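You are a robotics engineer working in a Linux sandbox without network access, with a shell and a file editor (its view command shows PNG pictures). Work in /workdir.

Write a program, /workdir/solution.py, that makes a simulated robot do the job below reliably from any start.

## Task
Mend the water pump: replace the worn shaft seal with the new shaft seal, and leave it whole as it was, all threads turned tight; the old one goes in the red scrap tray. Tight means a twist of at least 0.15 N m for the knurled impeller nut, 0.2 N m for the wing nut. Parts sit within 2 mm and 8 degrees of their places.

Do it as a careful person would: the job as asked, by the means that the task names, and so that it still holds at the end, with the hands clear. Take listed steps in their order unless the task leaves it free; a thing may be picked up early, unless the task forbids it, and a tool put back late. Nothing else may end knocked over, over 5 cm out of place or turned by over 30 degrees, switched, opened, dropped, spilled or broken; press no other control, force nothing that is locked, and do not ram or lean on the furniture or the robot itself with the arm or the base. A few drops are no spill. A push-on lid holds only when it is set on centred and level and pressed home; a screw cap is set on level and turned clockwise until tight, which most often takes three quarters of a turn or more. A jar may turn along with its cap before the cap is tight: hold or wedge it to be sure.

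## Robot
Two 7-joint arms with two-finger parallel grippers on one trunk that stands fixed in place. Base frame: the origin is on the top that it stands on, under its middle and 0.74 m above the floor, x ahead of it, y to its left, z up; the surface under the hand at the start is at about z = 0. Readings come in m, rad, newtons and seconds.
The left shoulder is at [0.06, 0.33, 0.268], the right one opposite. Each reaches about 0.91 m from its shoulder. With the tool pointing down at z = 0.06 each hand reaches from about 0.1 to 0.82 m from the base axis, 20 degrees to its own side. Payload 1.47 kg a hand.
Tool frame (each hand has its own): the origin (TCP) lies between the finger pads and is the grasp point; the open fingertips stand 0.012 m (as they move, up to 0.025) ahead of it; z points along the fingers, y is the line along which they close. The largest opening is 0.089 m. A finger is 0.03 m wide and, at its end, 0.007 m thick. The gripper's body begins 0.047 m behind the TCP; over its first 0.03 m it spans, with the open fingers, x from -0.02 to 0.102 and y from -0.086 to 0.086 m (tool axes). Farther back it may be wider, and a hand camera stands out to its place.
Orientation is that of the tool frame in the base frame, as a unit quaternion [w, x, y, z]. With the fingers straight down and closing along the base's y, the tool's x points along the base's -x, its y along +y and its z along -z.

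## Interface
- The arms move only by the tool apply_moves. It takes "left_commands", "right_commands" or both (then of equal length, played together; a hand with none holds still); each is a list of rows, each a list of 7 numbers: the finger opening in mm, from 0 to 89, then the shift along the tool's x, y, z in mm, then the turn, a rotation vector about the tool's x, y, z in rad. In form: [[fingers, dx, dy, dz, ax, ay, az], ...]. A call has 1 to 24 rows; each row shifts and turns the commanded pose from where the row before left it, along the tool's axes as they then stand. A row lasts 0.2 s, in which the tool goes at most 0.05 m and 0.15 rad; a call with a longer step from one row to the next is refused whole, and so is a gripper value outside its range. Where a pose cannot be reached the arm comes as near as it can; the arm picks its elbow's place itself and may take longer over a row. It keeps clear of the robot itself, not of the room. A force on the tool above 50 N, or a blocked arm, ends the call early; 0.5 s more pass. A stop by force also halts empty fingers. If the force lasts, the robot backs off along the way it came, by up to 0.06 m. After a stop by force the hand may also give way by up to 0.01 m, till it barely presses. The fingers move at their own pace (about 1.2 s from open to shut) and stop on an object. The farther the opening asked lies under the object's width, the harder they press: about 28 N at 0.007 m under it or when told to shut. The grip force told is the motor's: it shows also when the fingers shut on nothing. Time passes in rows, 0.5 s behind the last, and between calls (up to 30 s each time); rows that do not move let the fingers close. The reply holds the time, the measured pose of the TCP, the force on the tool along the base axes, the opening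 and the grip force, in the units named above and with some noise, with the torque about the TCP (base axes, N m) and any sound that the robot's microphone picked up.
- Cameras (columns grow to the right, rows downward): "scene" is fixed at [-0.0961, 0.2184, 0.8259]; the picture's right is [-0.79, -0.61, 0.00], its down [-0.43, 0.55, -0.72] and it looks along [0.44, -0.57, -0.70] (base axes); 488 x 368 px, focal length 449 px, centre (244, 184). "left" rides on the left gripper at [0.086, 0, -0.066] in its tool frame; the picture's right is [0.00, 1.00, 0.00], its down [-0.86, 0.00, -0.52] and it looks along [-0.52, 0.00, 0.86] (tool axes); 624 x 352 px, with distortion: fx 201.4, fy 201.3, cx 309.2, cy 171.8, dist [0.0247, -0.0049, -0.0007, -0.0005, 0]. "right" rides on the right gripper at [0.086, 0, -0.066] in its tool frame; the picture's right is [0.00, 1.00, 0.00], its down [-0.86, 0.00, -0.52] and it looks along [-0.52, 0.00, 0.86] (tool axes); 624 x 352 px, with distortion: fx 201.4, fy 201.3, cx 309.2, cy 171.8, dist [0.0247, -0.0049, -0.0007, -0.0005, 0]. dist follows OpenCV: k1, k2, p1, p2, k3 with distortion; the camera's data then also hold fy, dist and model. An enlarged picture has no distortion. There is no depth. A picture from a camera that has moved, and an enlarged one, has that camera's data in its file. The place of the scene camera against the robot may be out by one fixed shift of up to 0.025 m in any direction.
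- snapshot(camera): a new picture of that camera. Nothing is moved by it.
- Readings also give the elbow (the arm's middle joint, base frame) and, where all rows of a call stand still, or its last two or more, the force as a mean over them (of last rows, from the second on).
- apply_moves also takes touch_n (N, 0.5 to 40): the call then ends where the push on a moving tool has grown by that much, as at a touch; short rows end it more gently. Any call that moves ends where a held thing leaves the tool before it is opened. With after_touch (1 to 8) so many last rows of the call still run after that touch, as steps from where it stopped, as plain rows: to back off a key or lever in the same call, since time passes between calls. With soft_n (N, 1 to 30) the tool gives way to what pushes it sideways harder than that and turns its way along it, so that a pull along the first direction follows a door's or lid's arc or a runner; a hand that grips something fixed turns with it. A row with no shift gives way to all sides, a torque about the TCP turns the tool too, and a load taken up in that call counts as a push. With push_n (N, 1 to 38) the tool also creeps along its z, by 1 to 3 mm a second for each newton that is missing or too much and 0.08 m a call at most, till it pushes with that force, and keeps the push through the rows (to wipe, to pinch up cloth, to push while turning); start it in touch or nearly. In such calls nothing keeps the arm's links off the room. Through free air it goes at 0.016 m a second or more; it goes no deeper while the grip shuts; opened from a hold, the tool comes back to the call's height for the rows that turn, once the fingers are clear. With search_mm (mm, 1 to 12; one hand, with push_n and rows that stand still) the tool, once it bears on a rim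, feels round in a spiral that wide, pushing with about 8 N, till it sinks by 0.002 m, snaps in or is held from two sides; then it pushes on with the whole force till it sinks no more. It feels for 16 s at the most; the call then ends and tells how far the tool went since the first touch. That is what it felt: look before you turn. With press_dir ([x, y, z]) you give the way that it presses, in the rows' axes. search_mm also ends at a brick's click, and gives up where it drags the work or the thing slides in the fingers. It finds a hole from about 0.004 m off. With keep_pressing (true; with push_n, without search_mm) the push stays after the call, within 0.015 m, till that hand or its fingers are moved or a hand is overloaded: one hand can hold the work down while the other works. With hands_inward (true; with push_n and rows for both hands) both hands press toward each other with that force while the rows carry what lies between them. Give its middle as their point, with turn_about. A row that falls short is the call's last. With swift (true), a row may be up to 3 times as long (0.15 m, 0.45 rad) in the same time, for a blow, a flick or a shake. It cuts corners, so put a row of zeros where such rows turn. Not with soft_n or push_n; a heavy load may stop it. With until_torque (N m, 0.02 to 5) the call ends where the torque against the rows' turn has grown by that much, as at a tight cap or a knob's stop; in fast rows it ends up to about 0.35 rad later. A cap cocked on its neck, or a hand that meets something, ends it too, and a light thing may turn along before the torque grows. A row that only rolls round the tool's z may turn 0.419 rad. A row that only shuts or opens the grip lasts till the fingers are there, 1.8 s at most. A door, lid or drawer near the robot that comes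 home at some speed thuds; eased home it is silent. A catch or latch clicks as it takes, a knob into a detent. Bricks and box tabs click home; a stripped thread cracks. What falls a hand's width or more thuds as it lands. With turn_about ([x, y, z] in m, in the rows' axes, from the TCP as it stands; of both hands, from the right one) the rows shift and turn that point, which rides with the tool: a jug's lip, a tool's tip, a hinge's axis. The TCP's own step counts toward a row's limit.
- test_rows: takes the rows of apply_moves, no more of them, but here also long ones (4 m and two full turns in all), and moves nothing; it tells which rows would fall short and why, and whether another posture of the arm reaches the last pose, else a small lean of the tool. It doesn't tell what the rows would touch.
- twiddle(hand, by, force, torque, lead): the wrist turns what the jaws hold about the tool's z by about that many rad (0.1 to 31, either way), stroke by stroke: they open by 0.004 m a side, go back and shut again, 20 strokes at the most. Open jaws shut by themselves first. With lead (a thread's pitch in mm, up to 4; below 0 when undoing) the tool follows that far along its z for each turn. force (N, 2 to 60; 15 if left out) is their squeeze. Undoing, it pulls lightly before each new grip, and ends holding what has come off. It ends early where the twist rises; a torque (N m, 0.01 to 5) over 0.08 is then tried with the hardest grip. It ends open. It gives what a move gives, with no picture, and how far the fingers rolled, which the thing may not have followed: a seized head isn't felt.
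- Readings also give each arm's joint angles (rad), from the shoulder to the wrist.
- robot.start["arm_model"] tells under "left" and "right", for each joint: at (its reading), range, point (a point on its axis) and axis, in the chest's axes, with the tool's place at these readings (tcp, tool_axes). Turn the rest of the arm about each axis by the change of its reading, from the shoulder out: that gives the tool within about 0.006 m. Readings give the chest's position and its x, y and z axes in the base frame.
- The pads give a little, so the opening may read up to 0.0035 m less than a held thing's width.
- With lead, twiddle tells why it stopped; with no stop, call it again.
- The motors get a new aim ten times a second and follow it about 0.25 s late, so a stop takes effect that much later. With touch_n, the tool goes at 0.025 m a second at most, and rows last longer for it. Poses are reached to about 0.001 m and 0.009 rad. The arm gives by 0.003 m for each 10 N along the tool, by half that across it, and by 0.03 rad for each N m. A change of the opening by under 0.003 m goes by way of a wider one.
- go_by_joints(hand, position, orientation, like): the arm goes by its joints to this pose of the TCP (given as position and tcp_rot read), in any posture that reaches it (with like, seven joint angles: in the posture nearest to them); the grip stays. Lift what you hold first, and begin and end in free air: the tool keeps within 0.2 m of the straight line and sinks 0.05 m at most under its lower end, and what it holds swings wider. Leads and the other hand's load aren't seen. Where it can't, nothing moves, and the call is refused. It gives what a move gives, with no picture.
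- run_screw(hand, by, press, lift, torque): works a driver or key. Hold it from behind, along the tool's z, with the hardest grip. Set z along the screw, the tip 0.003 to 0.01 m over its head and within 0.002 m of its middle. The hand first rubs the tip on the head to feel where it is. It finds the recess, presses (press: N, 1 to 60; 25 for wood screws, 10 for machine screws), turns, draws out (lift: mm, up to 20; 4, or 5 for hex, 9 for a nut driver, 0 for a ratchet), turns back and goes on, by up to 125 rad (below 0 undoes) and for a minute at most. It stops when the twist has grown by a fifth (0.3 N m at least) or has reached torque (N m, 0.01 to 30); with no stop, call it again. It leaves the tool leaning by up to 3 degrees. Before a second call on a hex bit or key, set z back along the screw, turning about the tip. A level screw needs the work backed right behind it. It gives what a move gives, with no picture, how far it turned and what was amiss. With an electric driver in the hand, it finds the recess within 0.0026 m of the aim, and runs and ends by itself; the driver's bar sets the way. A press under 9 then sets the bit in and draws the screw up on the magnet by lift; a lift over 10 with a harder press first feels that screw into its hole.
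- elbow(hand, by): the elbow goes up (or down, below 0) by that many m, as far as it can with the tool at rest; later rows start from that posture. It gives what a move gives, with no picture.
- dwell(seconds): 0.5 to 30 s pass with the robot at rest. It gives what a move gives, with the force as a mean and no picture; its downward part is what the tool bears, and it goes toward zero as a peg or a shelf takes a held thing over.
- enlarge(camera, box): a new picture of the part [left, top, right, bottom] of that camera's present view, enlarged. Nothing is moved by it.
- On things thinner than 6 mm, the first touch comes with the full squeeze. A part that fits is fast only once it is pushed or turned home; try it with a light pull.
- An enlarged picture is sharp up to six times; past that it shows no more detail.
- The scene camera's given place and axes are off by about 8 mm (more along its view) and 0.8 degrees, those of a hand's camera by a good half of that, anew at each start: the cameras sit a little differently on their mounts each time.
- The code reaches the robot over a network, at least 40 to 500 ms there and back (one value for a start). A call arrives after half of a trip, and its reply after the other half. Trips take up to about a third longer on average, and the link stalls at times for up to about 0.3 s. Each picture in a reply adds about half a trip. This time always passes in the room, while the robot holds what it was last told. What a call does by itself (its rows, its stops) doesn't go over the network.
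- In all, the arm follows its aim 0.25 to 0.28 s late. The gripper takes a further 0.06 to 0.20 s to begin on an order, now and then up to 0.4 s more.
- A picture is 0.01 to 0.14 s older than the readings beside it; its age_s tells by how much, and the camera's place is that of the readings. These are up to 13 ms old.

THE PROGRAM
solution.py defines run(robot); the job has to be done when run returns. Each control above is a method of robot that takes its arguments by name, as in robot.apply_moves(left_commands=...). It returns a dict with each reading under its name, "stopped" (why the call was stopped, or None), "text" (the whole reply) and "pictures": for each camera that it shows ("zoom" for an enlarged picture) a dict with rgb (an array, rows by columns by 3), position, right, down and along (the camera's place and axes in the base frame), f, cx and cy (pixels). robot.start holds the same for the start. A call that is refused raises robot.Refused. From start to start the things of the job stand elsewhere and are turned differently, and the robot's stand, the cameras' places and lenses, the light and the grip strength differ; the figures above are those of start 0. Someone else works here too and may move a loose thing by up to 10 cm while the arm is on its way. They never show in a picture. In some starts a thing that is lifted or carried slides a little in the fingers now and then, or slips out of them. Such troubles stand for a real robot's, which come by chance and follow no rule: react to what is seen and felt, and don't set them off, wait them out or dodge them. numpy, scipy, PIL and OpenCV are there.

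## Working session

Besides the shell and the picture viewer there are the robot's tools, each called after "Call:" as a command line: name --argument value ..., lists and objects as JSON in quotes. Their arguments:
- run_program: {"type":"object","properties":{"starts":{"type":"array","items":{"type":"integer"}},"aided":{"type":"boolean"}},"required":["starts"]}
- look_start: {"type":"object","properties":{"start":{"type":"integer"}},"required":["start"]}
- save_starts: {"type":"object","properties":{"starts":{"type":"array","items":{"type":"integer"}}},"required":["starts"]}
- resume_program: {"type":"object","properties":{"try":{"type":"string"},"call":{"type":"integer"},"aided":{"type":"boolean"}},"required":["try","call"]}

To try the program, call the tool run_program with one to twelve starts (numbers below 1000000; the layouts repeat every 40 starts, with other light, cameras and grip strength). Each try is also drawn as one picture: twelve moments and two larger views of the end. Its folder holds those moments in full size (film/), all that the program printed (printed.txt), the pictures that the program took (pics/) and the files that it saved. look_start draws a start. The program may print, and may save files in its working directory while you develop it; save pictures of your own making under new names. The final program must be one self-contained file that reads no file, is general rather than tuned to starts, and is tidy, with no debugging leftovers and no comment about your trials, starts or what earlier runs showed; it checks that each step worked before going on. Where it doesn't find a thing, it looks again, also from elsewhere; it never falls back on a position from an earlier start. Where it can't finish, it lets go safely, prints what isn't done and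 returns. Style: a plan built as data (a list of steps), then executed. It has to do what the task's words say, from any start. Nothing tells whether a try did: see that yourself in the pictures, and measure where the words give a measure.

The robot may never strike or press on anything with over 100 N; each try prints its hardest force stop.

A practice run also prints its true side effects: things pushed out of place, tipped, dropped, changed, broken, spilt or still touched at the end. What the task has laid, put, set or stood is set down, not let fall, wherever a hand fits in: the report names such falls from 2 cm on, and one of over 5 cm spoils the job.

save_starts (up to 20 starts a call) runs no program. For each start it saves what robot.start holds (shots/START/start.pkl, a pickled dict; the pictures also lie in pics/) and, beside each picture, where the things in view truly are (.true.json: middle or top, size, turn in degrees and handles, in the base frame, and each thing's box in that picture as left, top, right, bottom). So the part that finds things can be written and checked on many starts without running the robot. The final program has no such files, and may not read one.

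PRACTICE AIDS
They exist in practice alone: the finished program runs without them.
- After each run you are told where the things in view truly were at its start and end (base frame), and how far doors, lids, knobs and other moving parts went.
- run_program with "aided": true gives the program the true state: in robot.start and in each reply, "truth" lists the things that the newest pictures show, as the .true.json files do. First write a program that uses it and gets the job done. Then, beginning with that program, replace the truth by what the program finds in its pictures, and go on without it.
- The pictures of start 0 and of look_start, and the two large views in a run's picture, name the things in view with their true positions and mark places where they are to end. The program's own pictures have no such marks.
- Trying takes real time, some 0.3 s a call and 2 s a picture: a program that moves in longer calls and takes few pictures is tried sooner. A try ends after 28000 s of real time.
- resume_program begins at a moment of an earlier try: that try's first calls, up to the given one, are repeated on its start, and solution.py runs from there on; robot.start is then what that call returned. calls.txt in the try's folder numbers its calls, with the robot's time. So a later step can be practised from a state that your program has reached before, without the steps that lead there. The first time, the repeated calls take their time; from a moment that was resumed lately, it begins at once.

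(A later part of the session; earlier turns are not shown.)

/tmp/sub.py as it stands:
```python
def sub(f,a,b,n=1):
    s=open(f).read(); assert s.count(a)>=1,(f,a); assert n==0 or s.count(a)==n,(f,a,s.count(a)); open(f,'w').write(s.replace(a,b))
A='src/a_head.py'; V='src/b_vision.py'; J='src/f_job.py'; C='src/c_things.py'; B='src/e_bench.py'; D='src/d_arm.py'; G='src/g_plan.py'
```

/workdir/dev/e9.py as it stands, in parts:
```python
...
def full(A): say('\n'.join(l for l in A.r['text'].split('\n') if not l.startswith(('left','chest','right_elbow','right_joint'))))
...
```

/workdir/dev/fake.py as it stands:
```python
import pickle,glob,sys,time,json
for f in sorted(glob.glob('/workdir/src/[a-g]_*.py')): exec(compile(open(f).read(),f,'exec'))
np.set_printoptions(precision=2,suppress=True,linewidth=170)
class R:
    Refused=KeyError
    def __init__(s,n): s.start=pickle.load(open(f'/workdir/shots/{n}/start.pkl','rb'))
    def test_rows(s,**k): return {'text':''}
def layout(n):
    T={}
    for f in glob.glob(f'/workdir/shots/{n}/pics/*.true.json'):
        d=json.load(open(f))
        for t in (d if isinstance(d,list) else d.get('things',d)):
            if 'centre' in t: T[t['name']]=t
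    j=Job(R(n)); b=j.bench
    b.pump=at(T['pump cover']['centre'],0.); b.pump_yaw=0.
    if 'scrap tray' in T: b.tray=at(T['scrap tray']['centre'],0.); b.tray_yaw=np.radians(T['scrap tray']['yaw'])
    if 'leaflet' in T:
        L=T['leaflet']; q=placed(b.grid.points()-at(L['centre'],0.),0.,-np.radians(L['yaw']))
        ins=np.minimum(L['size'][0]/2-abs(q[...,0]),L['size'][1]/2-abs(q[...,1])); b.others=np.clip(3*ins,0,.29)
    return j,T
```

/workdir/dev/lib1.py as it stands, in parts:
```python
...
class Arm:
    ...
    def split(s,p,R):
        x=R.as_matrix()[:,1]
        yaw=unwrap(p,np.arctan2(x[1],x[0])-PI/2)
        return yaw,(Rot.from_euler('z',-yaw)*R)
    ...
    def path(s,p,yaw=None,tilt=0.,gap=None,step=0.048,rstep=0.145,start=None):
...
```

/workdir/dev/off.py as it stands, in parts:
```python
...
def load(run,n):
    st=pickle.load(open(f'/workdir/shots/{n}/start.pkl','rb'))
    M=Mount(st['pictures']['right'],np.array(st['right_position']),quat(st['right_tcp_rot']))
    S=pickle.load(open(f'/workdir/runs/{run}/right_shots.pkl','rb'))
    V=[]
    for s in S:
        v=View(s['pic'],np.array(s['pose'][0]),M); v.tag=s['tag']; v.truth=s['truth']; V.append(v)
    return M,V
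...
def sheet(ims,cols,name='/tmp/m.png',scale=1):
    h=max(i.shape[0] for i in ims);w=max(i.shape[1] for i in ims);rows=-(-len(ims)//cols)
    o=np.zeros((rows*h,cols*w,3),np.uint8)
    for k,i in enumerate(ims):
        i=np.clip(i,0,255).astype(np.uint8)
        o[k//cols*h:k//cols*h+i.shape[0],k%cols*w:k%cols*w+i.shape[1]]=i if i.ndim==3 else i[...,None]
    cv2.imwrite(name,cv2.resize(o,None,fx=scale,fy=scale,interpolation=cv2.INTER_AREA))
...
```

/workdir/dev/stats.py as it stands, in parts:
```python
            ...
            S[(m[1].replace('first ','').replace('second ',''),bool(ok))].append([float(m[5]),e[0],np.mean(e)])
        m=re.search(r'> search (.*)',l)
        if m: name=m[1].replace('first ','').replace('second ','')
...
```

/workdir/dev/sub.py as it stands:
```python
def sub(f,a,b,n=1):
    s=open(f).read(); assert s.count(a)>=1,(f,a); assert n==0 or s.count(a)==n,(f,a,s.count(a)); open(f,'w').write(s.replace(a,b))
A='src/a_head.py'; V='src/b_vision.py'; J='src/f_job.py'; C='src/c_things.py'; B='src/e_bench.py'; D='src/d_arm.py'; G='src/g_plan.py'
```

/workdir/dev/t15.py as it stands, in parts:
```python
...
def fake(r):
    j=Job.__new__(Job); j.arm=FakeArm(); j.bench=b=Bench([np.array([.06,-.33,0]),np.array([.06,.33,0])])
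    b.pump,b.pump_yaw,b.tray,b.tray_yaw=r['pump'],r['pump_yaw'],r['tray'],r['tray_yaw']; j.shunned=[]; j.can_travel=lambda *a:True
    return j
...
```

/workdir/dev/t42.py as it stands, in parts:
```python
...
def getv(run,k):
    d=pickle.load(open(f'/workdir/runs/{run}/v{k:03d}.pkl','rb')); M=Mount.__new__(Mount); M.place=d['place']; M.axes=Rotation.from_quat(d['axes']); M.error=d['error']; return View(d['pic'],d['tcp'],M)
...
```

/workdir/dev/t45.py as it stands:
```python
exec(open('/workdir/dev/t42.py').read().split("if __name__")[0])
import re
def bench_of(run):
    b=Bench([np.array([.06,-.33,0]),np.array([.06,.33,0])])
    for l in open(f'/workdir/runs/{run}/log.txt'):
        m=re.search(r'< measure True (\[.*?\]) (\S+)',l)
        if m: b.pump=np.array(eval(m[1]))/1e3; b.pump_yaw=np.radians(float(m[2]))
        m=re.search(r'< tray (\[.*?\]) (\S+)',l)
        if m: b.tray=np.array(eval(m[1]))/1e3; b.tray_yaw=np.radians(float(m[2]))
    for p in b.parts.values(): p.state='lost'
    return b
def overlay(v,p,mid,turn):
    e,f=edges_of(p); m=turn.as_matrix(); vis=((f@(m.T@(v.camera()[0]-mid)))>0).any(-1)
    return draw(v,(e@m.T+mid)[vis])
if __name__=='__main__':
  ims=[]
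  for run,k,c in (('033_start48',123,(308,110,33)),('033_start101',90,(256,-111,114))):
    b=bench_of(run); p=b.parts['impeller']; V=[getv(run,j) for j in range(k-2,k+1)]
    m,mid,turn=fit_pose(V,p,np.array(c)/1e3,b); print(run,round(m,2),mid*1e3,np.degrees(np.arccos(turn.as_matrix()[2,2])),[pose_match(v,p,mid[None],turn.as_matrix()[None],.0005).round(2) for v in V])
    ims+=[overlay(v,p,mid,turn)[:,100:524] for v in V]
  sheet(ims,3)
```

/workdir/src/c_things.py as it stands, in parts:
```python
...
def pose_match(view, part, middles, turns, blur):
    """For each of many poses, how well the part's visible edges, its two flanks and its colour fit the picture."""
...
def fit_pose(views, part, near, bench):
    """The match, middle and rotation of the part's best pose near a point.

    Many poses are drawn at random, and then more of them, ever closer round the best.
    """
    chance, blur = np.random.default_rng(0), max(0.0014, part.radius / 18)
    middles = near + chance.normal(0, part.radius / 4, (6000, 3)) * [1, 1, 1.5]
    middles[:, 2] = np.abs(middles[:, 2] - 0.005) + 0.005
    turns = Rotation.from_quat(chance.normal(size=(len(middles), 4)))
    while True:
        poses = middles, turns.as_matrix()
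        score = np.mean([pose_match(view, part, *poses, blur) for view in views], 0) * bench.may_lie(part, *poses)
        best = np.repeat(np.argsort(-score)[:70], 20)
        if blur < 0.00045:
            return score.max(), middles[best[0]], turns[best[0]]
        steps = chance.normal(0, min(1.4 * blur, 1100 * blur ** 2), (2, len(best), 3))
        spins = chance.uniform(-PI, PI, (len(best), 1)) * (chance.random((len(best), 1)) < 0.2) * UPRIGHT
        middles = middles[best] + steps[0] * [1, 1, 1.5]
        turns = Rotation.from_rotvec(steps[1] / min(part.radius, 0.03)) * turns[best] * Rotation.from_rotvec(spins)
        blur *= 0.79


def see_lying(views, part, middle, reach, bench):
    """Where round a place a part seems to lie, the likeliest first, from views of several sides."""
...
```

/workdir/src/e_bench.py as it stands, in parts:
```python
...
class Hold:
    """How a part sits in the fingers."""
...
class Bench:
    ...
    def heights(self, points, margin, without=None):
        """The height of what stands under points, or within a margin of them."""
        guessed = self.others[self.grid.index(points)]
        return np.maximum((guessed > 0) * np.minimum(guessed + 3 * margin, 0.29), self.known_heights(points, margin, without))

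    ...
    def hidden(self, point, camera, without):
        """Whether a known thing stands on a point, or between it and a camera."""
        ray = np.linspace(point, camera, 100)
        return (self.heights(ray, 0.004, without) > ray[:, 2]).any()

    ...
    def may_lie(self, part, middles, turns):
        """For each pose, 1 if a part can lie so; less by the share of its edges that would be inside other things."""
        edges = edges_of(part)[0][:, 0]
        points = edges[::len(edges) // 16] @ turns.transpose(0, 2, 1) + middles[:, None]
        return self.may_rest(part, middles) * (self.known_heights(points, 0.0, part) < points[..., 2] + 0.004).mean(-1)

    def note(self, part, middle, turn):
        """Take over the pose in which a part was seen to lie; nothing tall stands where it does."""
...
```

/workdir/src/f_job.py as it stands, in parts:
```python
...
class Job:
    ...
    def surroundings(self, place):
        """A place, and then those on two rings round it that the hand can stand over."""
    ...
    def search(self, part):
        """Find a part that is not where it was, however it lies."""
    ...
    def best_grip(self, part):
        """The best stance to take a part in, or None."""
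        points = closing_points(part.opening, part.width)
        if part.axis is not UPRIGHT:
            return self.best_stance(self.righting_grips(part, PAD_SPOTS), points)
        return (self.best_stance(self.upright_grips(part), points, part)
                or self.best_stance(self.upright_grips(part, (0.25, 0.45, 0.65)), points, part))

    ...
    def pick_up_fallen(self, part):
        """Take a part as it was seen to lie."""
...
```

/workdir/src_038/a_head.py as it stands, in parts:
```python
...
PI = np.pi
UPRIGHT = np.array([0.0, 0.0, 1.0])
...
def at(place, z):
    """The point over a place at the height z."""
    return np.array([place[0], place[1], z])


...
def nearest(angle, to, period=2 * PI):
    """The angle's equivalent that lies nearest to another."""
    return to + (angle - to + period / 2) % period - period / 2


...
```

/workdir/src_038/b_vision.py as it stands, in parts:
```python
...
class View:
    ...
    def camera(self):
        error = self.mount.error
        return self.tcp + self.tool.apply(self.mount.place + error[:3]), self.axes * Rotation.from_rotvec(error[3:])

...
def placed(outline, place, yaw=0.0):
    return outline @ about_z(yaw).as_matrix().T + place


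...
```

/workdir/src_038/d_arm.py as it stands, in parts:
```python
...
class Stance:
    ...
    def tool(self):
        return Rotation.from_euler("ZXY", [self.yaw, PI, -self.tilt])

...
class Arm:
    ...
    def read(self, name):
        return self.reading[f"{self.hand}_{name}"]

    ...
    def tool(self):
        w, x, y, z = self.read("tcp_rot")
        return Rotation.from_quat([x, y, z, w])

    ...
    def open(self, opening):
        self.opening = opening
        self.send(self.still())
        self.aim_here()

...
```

```bash
cd /workdir && cat > dev/t50.py <<'E'
exec(open('/workdir/dev/fake.py').read())
rng=np.random.default_rng(0)
def try_grip(j,p):
    got=[]
    j.travel=lambda s:None; j.lift=lambda *a:None
    def co(part,stance,square=True): got.append((stance,j.arm.opening)); j.hold=Hold(part,np.zeros(3),0,0)
    j.close_on=co; j.hold=None; j.arm.opening=p.opening; p.axis=UPRIGHT
    s=j.best_grip(p)
    if s is not None: return 'plain t%.0f'%np.degrees(s.tilt)
    try: j.pick_up_fallen(p)
    except Trouble: return 'NO'
    s,o=got[0]; return 'tight t%.0f o%.0f along %.0f dyaw %.0f'%(np.degrees(s.tilt),o,1e3*s.tool.inv().apply(p.top-s.place)[0],np.degrees(nearest(s.yaw-p.yaw,0,PI)))
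for off,yaw in [((0,.018),0),((.018,.008),.3),((.012,.015),.15),((0,.026),1.57),((.026,0),1.57),((.035,0),0),((0,.025),0),((0,.03),0.3),((.01,.03),.8)]:
    out=[]
    for name in ('first wing nut','second wing nut'):
        j,T=layout(3); j.arm.reading=dict(j.arm.reading); j.arm.reading['right_joint angles']=[0]*7; j.arm.aim=j.home.place,j.home.tool
        a,b=j.bench.parts['first wing nut'],j.bench.parts['second wing nut']
        a.state=b.state='table'; a.place=np.array([.28,.04,0]); a.yaw=1.0; b.place=placed(at(off,0.),a.place,a.yaw); b.yaw=a.yaw+yaw
        out.append(try_grip(j,j.bench.parts[name]))
    print(off,yaw,out)
E
python3 dev/t50.py
cat > dev/t51.py <<'E'
exec(open('dev/t45.py').read().split("\nif __name__")[0])
run='039_start483'; d=pickle.load(open(f'runs/{run}/job211.pkl','rb')); b=bench_of(run); vars(b).update(d['bench'])
for n,v in d['parts'].items(): vars(b.parts[n]).update(v)
p=b.parts['knurled nut']
for ks,mid in (((21,24,27),(.243,.011)),((36,37,38),(.443,.011)),((45,47,50),(.343,.184)),((58,61,62),(.12,.011))):
    V=[getv(run,k) for k in ks]; print(ks,[round(v.focal[0]) for v in V],np.array(see_lying(V,p,at(mid,0.),.14,b))*1e3)
m,mid,turn=fit_pose([getv(run,k) for k in (55,56,57)],p,np.array([.471,.209,.012]),b); print(m,mid,np.degrees(np.arccos(turn.as_matrix()[2,2])),b.heights(mid,0.))
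b.note(p,mid,turn); print(p.state,p.place,p.axis,b.heights(mid,0.))
exec(open('/workdir/dev/fake.py').read().split('class R')[1].join(['class R','']))
j,T=layout(3); j.bench=b; j.arm.reading=dict(j.arm.reading); j.arm.reading['right_joint angles']=[0]*7; j.arm.aim=j.home.place,j.home.tool
p.state='lost'; j.arm.opening=p.opening; print(j.best_grip(p)); print(np.array(j.surroundings(np.array([.243,.011,0])))[:,:2].round(2).tolist())
E
python3 dev/t51.py
```

```text
(0, 0.018) 0 ['tight t0 o8 along -0 dyaw 0', 'tight t0 o8 along -0 dyaw 0']
(0.018, 0.008) 0.3 ['tight t26 o8 along 12 dyaw 0', 'tight t0 o8 along -13 dyaw -0']
(0.012, 0.015) 0.15 ['NO', 'tight t32 o8 along -1 dyaw 0']
(0, 0.026) 1.57 ['NO', 'plain t13']
(0.026, 0) 1.57 ['plain t0', 'NO']
(0.035, 0) 0 ['plain t0', 'plain t0']
(0, 0.025) 0 ['tight t0 o8 along -0 dyaw 0', 'tight t0 o8 along -0 dyaw 0']
(0, 0.03) 0.3 ['tight t0 o8 along -0 dyaw 0', 'tight t12 o8 along -0 dyaw -0']
(0.01, 0.03) 0.8 ['tight t0 o8 along -0 dyaw 0', 'plain t0']
(21, 24, 27) [374, 376, 376] [[264.7   82.34  10.8 ]
 [299.13  48.74  17.01]]
(36, 37, 38) [378, 376, 418] [[ 418.72    6.71   15.28]
 [ 392.36  -76.74    8.45]
 [ 406.93  -27.15   11.99]
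 [ 460.99  124.16   11.6 ]
 [ 301.56   38.56   13.3 ]
 [ 407.54 -117.53   15.24]]
(45, 47, 50) [376, 376, 376] [[474.51 209.9   17.14]
 [261.5   87.01   8.66]
 [470.51 162.22  12.51]
 [447.39  88.17  18.04]
 [468.55 149.5    8.25]]
(58, 61, 62) [378, 376, 376] [[257.77  87.23  11.75]]
0.38982540969846635 [0.47 0.21 0.01] 163.4949614380628 0.036000000000000004
fallen [0.47 0.21 0.  ] [0. 0. 1.] 0.012Traceback (most recent call last):
  File "/workdir/dev/t51.py", line 10, in <module>
    j,T=layout(3); j.bench=b; j.arm.reading=dict(j.arm.reading); j.arm.reading['right_joint angles']=[0]*7; j.arm.aim=j.home.place,j.home.tool
        ~~~~~~^^^
  File "<string>", line 8, in layout
NameError: name 'json' is not defined. Did you forget to import 'json'?
```

```bash
cd /workdir && grep -n "def sheet" -A6 dev/off.py && cat > dev/t52.py <<'E'
exec(open('dev/t51.py').read().split("for ks,mid")[0])
V=[getv(run,k) for k in (55,56,57)]
m,mid,turn=fit_pose(V,p,np.array([.471,.209,.012]),b); print(m,mid*1e3)
sheet([overlay(v,p,mid,turn)[:,100:524] for v in V]+[getv(run,k).rgb[:,100:524,::-1].astype(np.uint8) for k in (45,47,50)],3)
E
python3 dev/t52.py
```

```text
20:def sheet(ims,cols,name='/tmp/m.png',scale=1):
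21-    h=max(i.shape[0] for i in ims);w=max(i.shape[1] for i in ims);rows=-(-len(ims)//cols)
22-    o=np.zeros((rows*h,cols*w,3),np.uint8)
23-    for k,i in enumerate(ims):
24-        i=np.clip(i,0,255).astype(np.uint8)
25-        o[k//cols*h:k//cols*h+i.shape[0],k%cols*w:k%cols*w+i.shape[1]]=i if i.ndim==3 else i[...,None]
26-    cv2.imwrite(name,cv2.resize(o,None,fx=scale,fy=scale,interpolation=cv2.INTER_AREA))
0.38982540969846635 [471.89 208.41   7.32]
```

View /tmp/m.png

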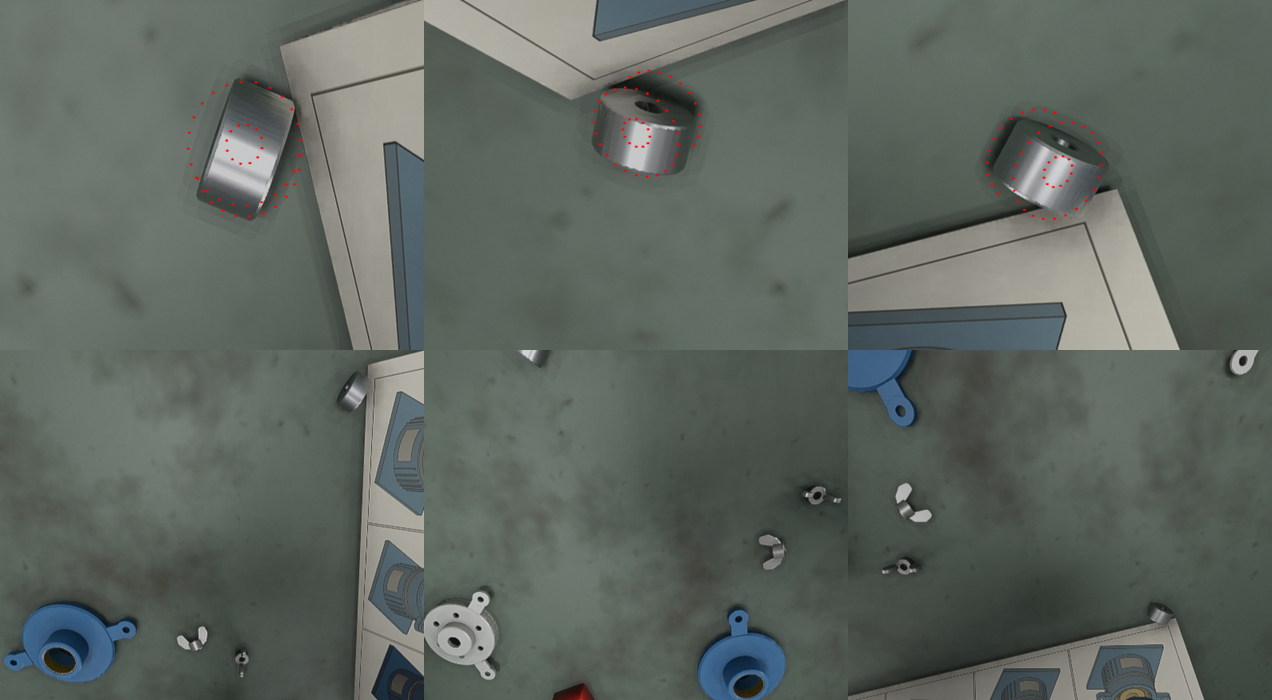

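```bash
cd /workdir && sed -n 95,211p src/b_vision.py; cat > dev/t53.py <<'E'
exec(open('dev/t51.py').read().split("for ks,mid")[0])
V=[getv(run,k) for k in (55,56,57)]
rng=np.random.default_rng(0); N=20000
mids=np.array([.471,.209,.011])+rng.normal(0,.001,(N,3)); 
turns=Rotation.from_euler('ZY',np.c_[rng.uniform(-PI,PI,N),np.full(N,PI/2)])
for blur in (.0014,.0009,.00043):
    each=np.array([pose_match(v,p,mids,turns.as_matrix(),blur) for v in V]); s=each.mean(0); k=s.argmax(); print(blur,s[k],each[:,k],mids[k]*1e3,b.may_lie(p,mids[k:k+1],turns.as_matrix()[k:k+1]))
sheet([overlay(v,p,mids[k],turns[int(k)])[:,100:524] for v in V],3)
E
python3 dev/t53.py
```

```text
def edge_field(image):
    """For each pixel a complex number: its length tells how clear an edge is, its angle twice the normal's."""
    image = np.sqrt(image + 8.0)
    gx, gy = np.gradient(image, axis=(0, 1))
    xx, yy, xy = (gx * gx).sum(-1), (gy * gy).sum(-1), (gx * gy).sum(-1)
    return (xx - yy + 2j * xy) / (xx + yy + 0.2 ** 2)


def ring_match(view, grid, rims, foot):
    """For each cell, how well level rims (radius, height) round it match the picture's edges."""
    margin = int(np.ceil(max(radius for radius, _ in rims) / grid.cell)) + 2
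    wide = Grid(grid.middle, (grid.half + margin - 0.5) * grid.cell, grid.cell)
    x, y = np.meshgrid(*[np.arange(-margin, margin + 1.0)] * 2, indexing="ij")
    total = 0.0
    for z in sorted({z for _, z in rims}):
        image, seen = view.flatten(wide, foot + z)
        edges = edge_field(image) * seen
        kernel = 0.0
        for radius in (r for r, height in rims if height == z):
            band = np.exp(-0.5 * ((np.hypot(x, y) - radius / grid.cell) / 0.6) ** 2)
            kernel = kernel + band / band.sum() * np.exp(2j * np.arctan2(y, x))
        total = total + cv2.filter2D(edges.real, -1, kernel.real) + cv2.filter2D(edges.imag, -1, kernel.imag)
    return total[margin:-margin, margin:-margin] / len(rims)


def peaks(score, size, least):
    """The indices at which a score is the best of its neighbourhood, the highest first."""
    found = np.argwhere((score == ndimage.maximum_filter(score, size)) & (score > least))
    return sorted(map(tuple, found), key=lambda index: -score[index])


def ring(radius, z, centre=(0.0, 0.0), count=72):
    """A level circle as an outline: pairs of close points along it."""
    angles = np.arange(count)[:, None] * 2 * PI / count + [0.0, 0.01]
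    return at(centre, z) + radius * np.stack([np.cos(angles), np.sin(angles), 0 * angles], -1)


def outline_of(rims):
    return np.concatenate([ring(radius, z) for radius, z in rims])


def placed(outline, place, yaw=0.0):
    return outline @ about_z(yaw).as_matrix().T + place


def trace(view, outline):
    """The outline's pixels and normals in the picture."""
    pixels = view.project(outline)
    along = pixels[..., 1, :] - pixels[..., 0, :]
    along /= np.linalg.norm(along, axis=-1, keepdims=True) + 1e-12
    return pixels[..., 0, :], along[..., ::-1] * [1, -1]


def find_edges(view, outline, reach):
    """The edges next to an outline: which of its points have one, at what pixels, with what normals."""
    pixels, normals = trace(view, outline)
    span = max(reach * view.scale(outline[:, 0].mean(0)), 2.0)
    steps = np.arange(-span, span + 0.01, 0.5)
    lines = pixels[:, None] + normals[:, None] * steps[:, None]
    along = normals[:, None, ::-1] * [1, -1]
    profile = np.sqrt(sum(view.sample(lines + along * k) for k in (-1.5, 0, 1.5)) / 3 + 8.0)
    slope = np.linalg.norm(np.gradient(profile, axis=1), axis=2)
    best = np.clip(np.argmax(slope * np.exp(-0.5 * (steps / span) ** 2), 1), 1, len(steps) - 2)
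    before, peak, after = (slope[np.arange(len(best)), best + k] for k in (-1, 0, 1))
    good = (peak >= before) & (peak >= after) & (peak > 0.05) & view.shows(pixels, span)
    shift = steps[best] + 0.25 * (before - after) / np.minimum(before - 2 * peak + after, -1e-9)
    return good, (pixels + normals * shift[:, None])[good], normals[good]


def fit_outline(views, model, start, spread, reaches=(0.0012, 0.0007, 0.0004)):
    """Adjust the numbers of model(numbers), an outline, until it lies on the pictures' edges.

    spread tells how far each number is expected to be from its start.
    """
    start, spread = np.asarray(start, float), np.asarray(spread, float)
    numbers = start
    for reach in reaches:
        outline = model(numbers)
        found = [(view, view.scale(outline[:, 0].mean(0)), *find_edges(view, outline, reach)) for view in views]

        def misses(x):
            points = model(x)[:, 0]
            gaps = np.concatenate([((view.project(points[good]) - pixels) * normals).sum(1) / scale
                                   for view, scale, good, pixels, normals in found]) / (0.3 * reach)
            return np.r_[0.4 * np.sign(gaps) * np.sqrt(np.log1p(gaps ** 2)), (x - start) / spread]

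        numbers = least_squares(misses, numbers, x_scale=spread, max_nfev=15).x
    model(numbers)
    return numbers


def edge_support(view, outline, blur):
    """For each point of outlines (any number of them, in the leading axes), how well an edge runs along it: up to 1."""
    step = max(blur * view.scale(outline.reshape(-1, 3).mean(0)), 0.7)
    edges = edge_field(cv2.resize(cv2.GaussianBlur(view.rgb, (0, 0), step), None, fx=1 / step, fy=1 / step))
    pixels, normals = trace(view, outline)
    found = view.sample((pixels + 0.5) / step - 0.5, np.stack([edges.real, edges.imag], -1).astype(np.float32))
    wanted = (normals[..., 1] + 1j * normals[..., 0]) ** 2
    return (found[..., 0] * wanted.real + found[..., 1] * wanted.imag) * view.shows(pixels)


def outline_match(view, outline, blur=0.0003):
    return edge_support(view, outline, blur).mean(-1)


def tones(rgb):
    """Greenness, blueness and brightness, each on a log scale."""
    red, green, blue = np.moveaxis(np.log(rgb + 6.0), -1, 0)
    return np.stack([green - (red + blue) / 2, blue - red, (red + green + blue) / 3], -1)


def blueness(rgb):
    return tones(rgb)[..., 1]


def redness(rgb):
    return (rgb[..., 0] - rgb[..., 1]) / (rgb[..., 0] + rgb[..., 1] + 12.0)
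0.0014 0.3978012249254024 [0.35 0.45 0.39] [469.43 207.44  10.89] [1.]
0.0009 0.44665599393577793 [0.45 0.49 0.4 ] [469.87 207.96  10.6 ] [1.]
0.00043 0.5950899609544688 [0.66 0.63 0.5 ] [471.68 209.04  11.35] [1.]
```

View /tmp/m.png

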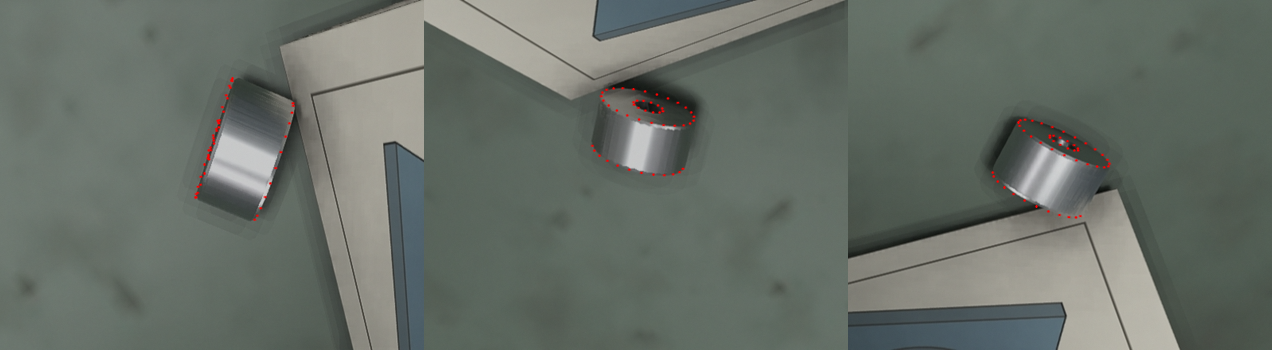

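```bash
cd /workdir && cat > dev/t54.py <<'E'
exec(open('dev/t45.py').read().split("\nif __name__")[0])
import glob,os
def cases():
    out=[]
    for f in sorted(glob.glob('/workdir/runs/03[3-9]_*/log.txt'))+sorted(glob.glob('/workdir/runs/04*/log.txt')):
        run=f.split('/')[-2]; name=None; seen=[]
        if '< measure True' not in open(f).read(): continue
        for l in open(f):
            m=re.search(r'> search (.*)',l)
            if m: name=m[1].strip()
            m=re.search(r'< closer (\S+) (\[.*?\]) tilt (\d+) TRUE (\[.*?\]) foot \S+ yaw \S+ tilt (\S+) pic (\d+)',l)
            if m and name:
                pos,c=np.array(eval(m[2]))/1e3,np.array(eval(m[4]))/1e3
                if np.linalg.norm(pos-c)<.025 and all(np.linalg.norm(c-s)>.004 for s in seen) and os.path.exists(f'/workdir/runs/{run}/v{int(m[6]):03d}.pkl'):
                    seen.append(c); out.append((run,name,int(m[6]),c,float(m[5])))
    return out
def fit2(views, part, near, bench):
    chance, blur = np.random.default_rng(0), max(0.0014, part.radius / 18)
    middles = near + chance.normal(0, part.radius / 4, (6000, 3)) * [1, 1, 1.5]
    middles[:, 2] = np.abs(middles[:, 2] - 0.005) + 0.005
    turns = Rotation.from_quat(chance.normal(size=(len(middles), 4)))
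    while True:
        poses = middles, turns.as_matrix()
        score = np.mean([pose_match(view, part, *poses, blur) for view in views], 0) * bench.may_lie(part, *poses)
        if blur < 0.00045:
            return score.max(), middles[score.argmax()], turns[int(score.argmax())]
        tilts = np.round(np.arccos(np.clip(poses[1][:, 2, 2],-1,1)) / (PI / 4))
        best = np.repeat([np.argsort(-score * (tilts == tilt))[:KEEP] for tilt in range(5)], 20)
        steps = chance.normal(0, min(1.4 * blur, 1100 * blur ** 2), (2, len(best), 3))
        spins = chance.uniform(-PI, PI, (len(best), 1)) * (chance.random((len(best), 1)) < 0.2) * UPRIGHT
        middles = middles[best] + steps[0] * [1, 1, 1.5]
        turns = Rotation.from_rotvec(steps[1] / min(part.radius, 0.03)) * turns[best] * Rotation.from_rotvec(spins)
        blur *= 0.79
KEEP=25
def one(c):
    run,name,k,t,tilt=c; b=bench_of(run); p=b.parts[name]; V=[getv(run,j) for j in range(k-2,k+1)]
    V=[v for v in V if not b.hidden(t,v.camera()[0],p)] or V
    near=t+np.random.default_rng(k).normal(0,.0015,3); res=[]
    for f in (fit_pose,fit2):
        m,mid,turn=f(V,p,near,b); tl=np.degrees(np.arccos(turn.as_matrix()[2,2])); e=abs(tl-tilt)
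        if p.reversible: e=min(e,abs(180-tl-tilt))
        res.append((m,1e3*np.linalg.norm(mid-t),e))
    return c,res
if __name__=='__main__':
    from multiprocessing import Pool
    cs=cases(); print(len(cs)); R_=[]; t0=time.time()
    with Pool(2) as P:
        for c,res in P.imap(one,cs):
            R_.append(res)
            if max(r[2] for r in res)>15 or abs(res[0][0]-res[1][0])>.05: print(c[0],c[1],c[2],c[4],' | '.join('%.2f %.1f %.0f'%r for r in res))
    R_=np.array(R_); print(R_.mean(0),(R_[...,2]>15).sum(0),time.time()-t0)
E
python3 dev/t54.py
```

```text
47
033_start51 worn seal 62 0.0 0.48 2.5 16 | 0.48 2.5 17
033_start67 second wing nut 26 0.0 0.55 0.9 2 | 0.47 2.2 5
037_start48 impeller 53 15.0 0.52 11.3 154 | 0.52 10.9 150
037_start57 impeller 30 15.0 0.60 11.0 148 | 0.60 11.4 153
037_start66 knurled nut 74 90.0 0.55 1.3 1 | 0.51 3.4 16
037_start67 impeller 30 15.0 0.59 11.3 152 | 0.59 11.1 151
039_start483 knurled nut 57 90.0 0.39 2.8 78 | 0.57 0.9 2
[[ 0.67  1.95 14.03]
 [ 0.67  1.96 12.95]] [5 5] 134.2830593585968
```

```bash
cd /workdir && python3 - <<'E'
s=open('dev/t54.py').read()
s=s.replace("best = np.repeat([np.argsort(-score * (tilts == tilt))[:KEEP] for tilt in range(5)], 20)","best = np.concatenate([np.argsort(-score)[:50]]+[np.argsort(-score * (tilts == tilt))[:20] for tilt in range(5)]).repeat(20)").replace("blur *= 0.79","blur *= 0.85")
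open('dev/t54.py','w').write(s)
E
python3 dev/t54.py
```

```text
47
033_start51 worn seal 62 0.0 0.48 2.5 16 | 0.50 2.4 18
033_start68 first wing nut 78 0.0 0.45 1.4 5 | 0.54 1.5 1
037_start43 knurled nut 53 0.0 0.89 0.8 3 | 0.88 2.0 19
037_start48 impeller 53 15.0 0.52 11.3 154 | 0.52 11.1 149
037_start57 impeller 30 15.0 0.60 11.0 148 | 0.61 10.5 149
037_start66 knurled nut 74 90.0 0.55 1.3 1 | 0.53 3.7 16
037_start67 impeller 30 15.0 0.59 11.3 152 | 0.59 11.1 154
039_start483 knurled nut 57 90.0 0.39 2.8 78 | 0.56 2.0 10
[[ 0.67  1.95 14.03]
 [ 0.68  2.05 13.13]] [5 6] 166.0176453590393
```

```bash
cd /workdir && python3 - <<'E'
exec(open('dev/sub.py').read())
sub(C,'''    Many poses are drawn at random, and then more of them, ever closer round the best.''','''    Many poses are drawn at random, and then more of them, ever closer round the best of all and the best of each tilt.''')
sub(C,'''        best = np.repeat(np.argsort(-score)[:70], 20)
        if blur < 0.00045:
            return score.max(), middles[best[0]], turns[best[0]]
''','''        order = np.argsort(-score)
        if blur < 0.00045:
            return score.max(), middles[order[0]], turns[order[0]]
        tilts = np.digitize(poses[1][order, 2, 2], (-0.92, -0.38, 0.38, 0.92))
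        best = np.concatenate([order[:50], *[order[tilts == tilt][:20] for tilt in range(5)]]).repeat(20)
''')
sub(C,"blur *= 0.79","blur *= 0.82")
E
sed -i 's/^exec(open(.\/workdir\/dev\/fake.py.).read().split/import json\n&/' dev/t51.py; python3 dev/t51.py | tail -5; cat dev/x3.py; cat dev/x4.py; ls runs/029_start1 | grep -v "^v"; grep -E "INJECT cover" -A0 runs/027_*/log.txt | cut -c1-120
```

```text
 [468.44 153.99  11.44]
 [302.57  52.82  18.56]]
(58, 61, 62) [378, 376, 376] []
0.594644021783148 [0.47 0.21 0.01] 90.38912147339569 0.036000000000000004
fallen [0.47 0.21 0.01] [ 0.54 -0.84  0.01] 0.02259661156089255

def dev_run(robot):
    job=load_job(robot,JOBFILE); p=job.bench.parts['impeller']; arm=job.arm
    GET={**FETCH,"table":Job.pick_up}
    def do(*a): _say('DONE',carry_out(job,(Trouble,robot.Refused),*a))
    do(Job.follow,'impeller',GET); do(Job.follow,'impeller',TAKE_OFF)
    for rep in range(2):
        arm.opening=p.opening; p.axis=UPRIGHT
        st=job.best_stance([(s,c) for s,c in job.upright_grips(p) if s.tilt>.5],hand_points(p.opening),p)
        job.travel(st.higher(HOVER)); job.close_on(p,st); job.lift(p,HOVER); h=job.hold
        st=job.best_stance([(h.standing(pl,arm.facing(pl,tw),np.radians(-74)),abs(tw)+k*.1) for k,pl in enumerate(islice(job.bench.free_places(p),10)) for tw in TWISTS],h.points(33))
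        job.set_down(st,'table'); save_job(job,'job%d.pkl'%_N[0]); _say('SAVED',_N[0],p.state)
        do(Job.follow,'impeller',TAKE_OFF); _say('RESULT',p.state,_true(p,p.place))

def dev_run(robot):
    job=load_job(robot,JOBFILE); p=job.bench.parts['impeller']; arm=job.arm
    def do(*a): _say('DONE',carry_out(job,(Trouble,robot.Refused),*a))
    for rep in range(REPS):
        do(Job.follow,'impeller',TAKE_OFF); _say('RESULT',p.state,_true(p,p.place))
        if p.state!='table' or rep==REPS-1: return
        job.straighten(); arm.opening=p.opening; p.axis=UPRIGHT
        st=job.best_stance([(s,c) for s,c in job.upright_grips(p) if s.tilt>.5],hand_points(p.opening),p)
        job.travel(st.higher(HOVER)); job.close_on(p,st); job.lift(p,HOVER); h=job.hold
        st=job.best_stance([(h.standing(pl,arm.facing(pl,tw),np.radians(-74)),abs(tw)+abs(k-4*rep)*.1) for k,pl in enumerate(islice(job.bench.free_places(p),10)) for tw in TWISTS],h.points(33))
        job.set_down(st,'table')
calls.txt
film.png
job.pkl
log.txt
map.png
printed.txt
solution.py
runs/027_start0/log.txt: 296.2     INJECT cover off [-10.2, 76.9, 177.0]
--
runs/027_start15/log.txt: 918.6      INJECT cover on [-49.9, -3.8, 200.0]
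--
runs/027_start22/log.txt: 640.6     INJECT cover off [0.8, 81.1, 177.0]
--
runs/027_start33/log.txt: 277.6     INJECT cover off [20.9, 40.9, 177.0]
--
runs/027_start35/log.txt: 332.0     INJECT cover off [-6.5, 57.6, 177.0]
--
runs/027_start6/log.txt: 300.0     INJECT cover off [27.9, 22.0, 177.0]Traceback (most recent call last):
  File "/workdir/dev/t51.py", line 11, in <module>
    j,T=layout(3); j.bench=b; j.arm.reading=dict(j.arm.reading); j.arm.reading['right_joint angles']=[0]*7; j.arm.aim=j.home.place,j.home.tool
        ~~~~~~^^^
  File "<string>", line 11, in layout
NameError: name 'Job' is not defined
```

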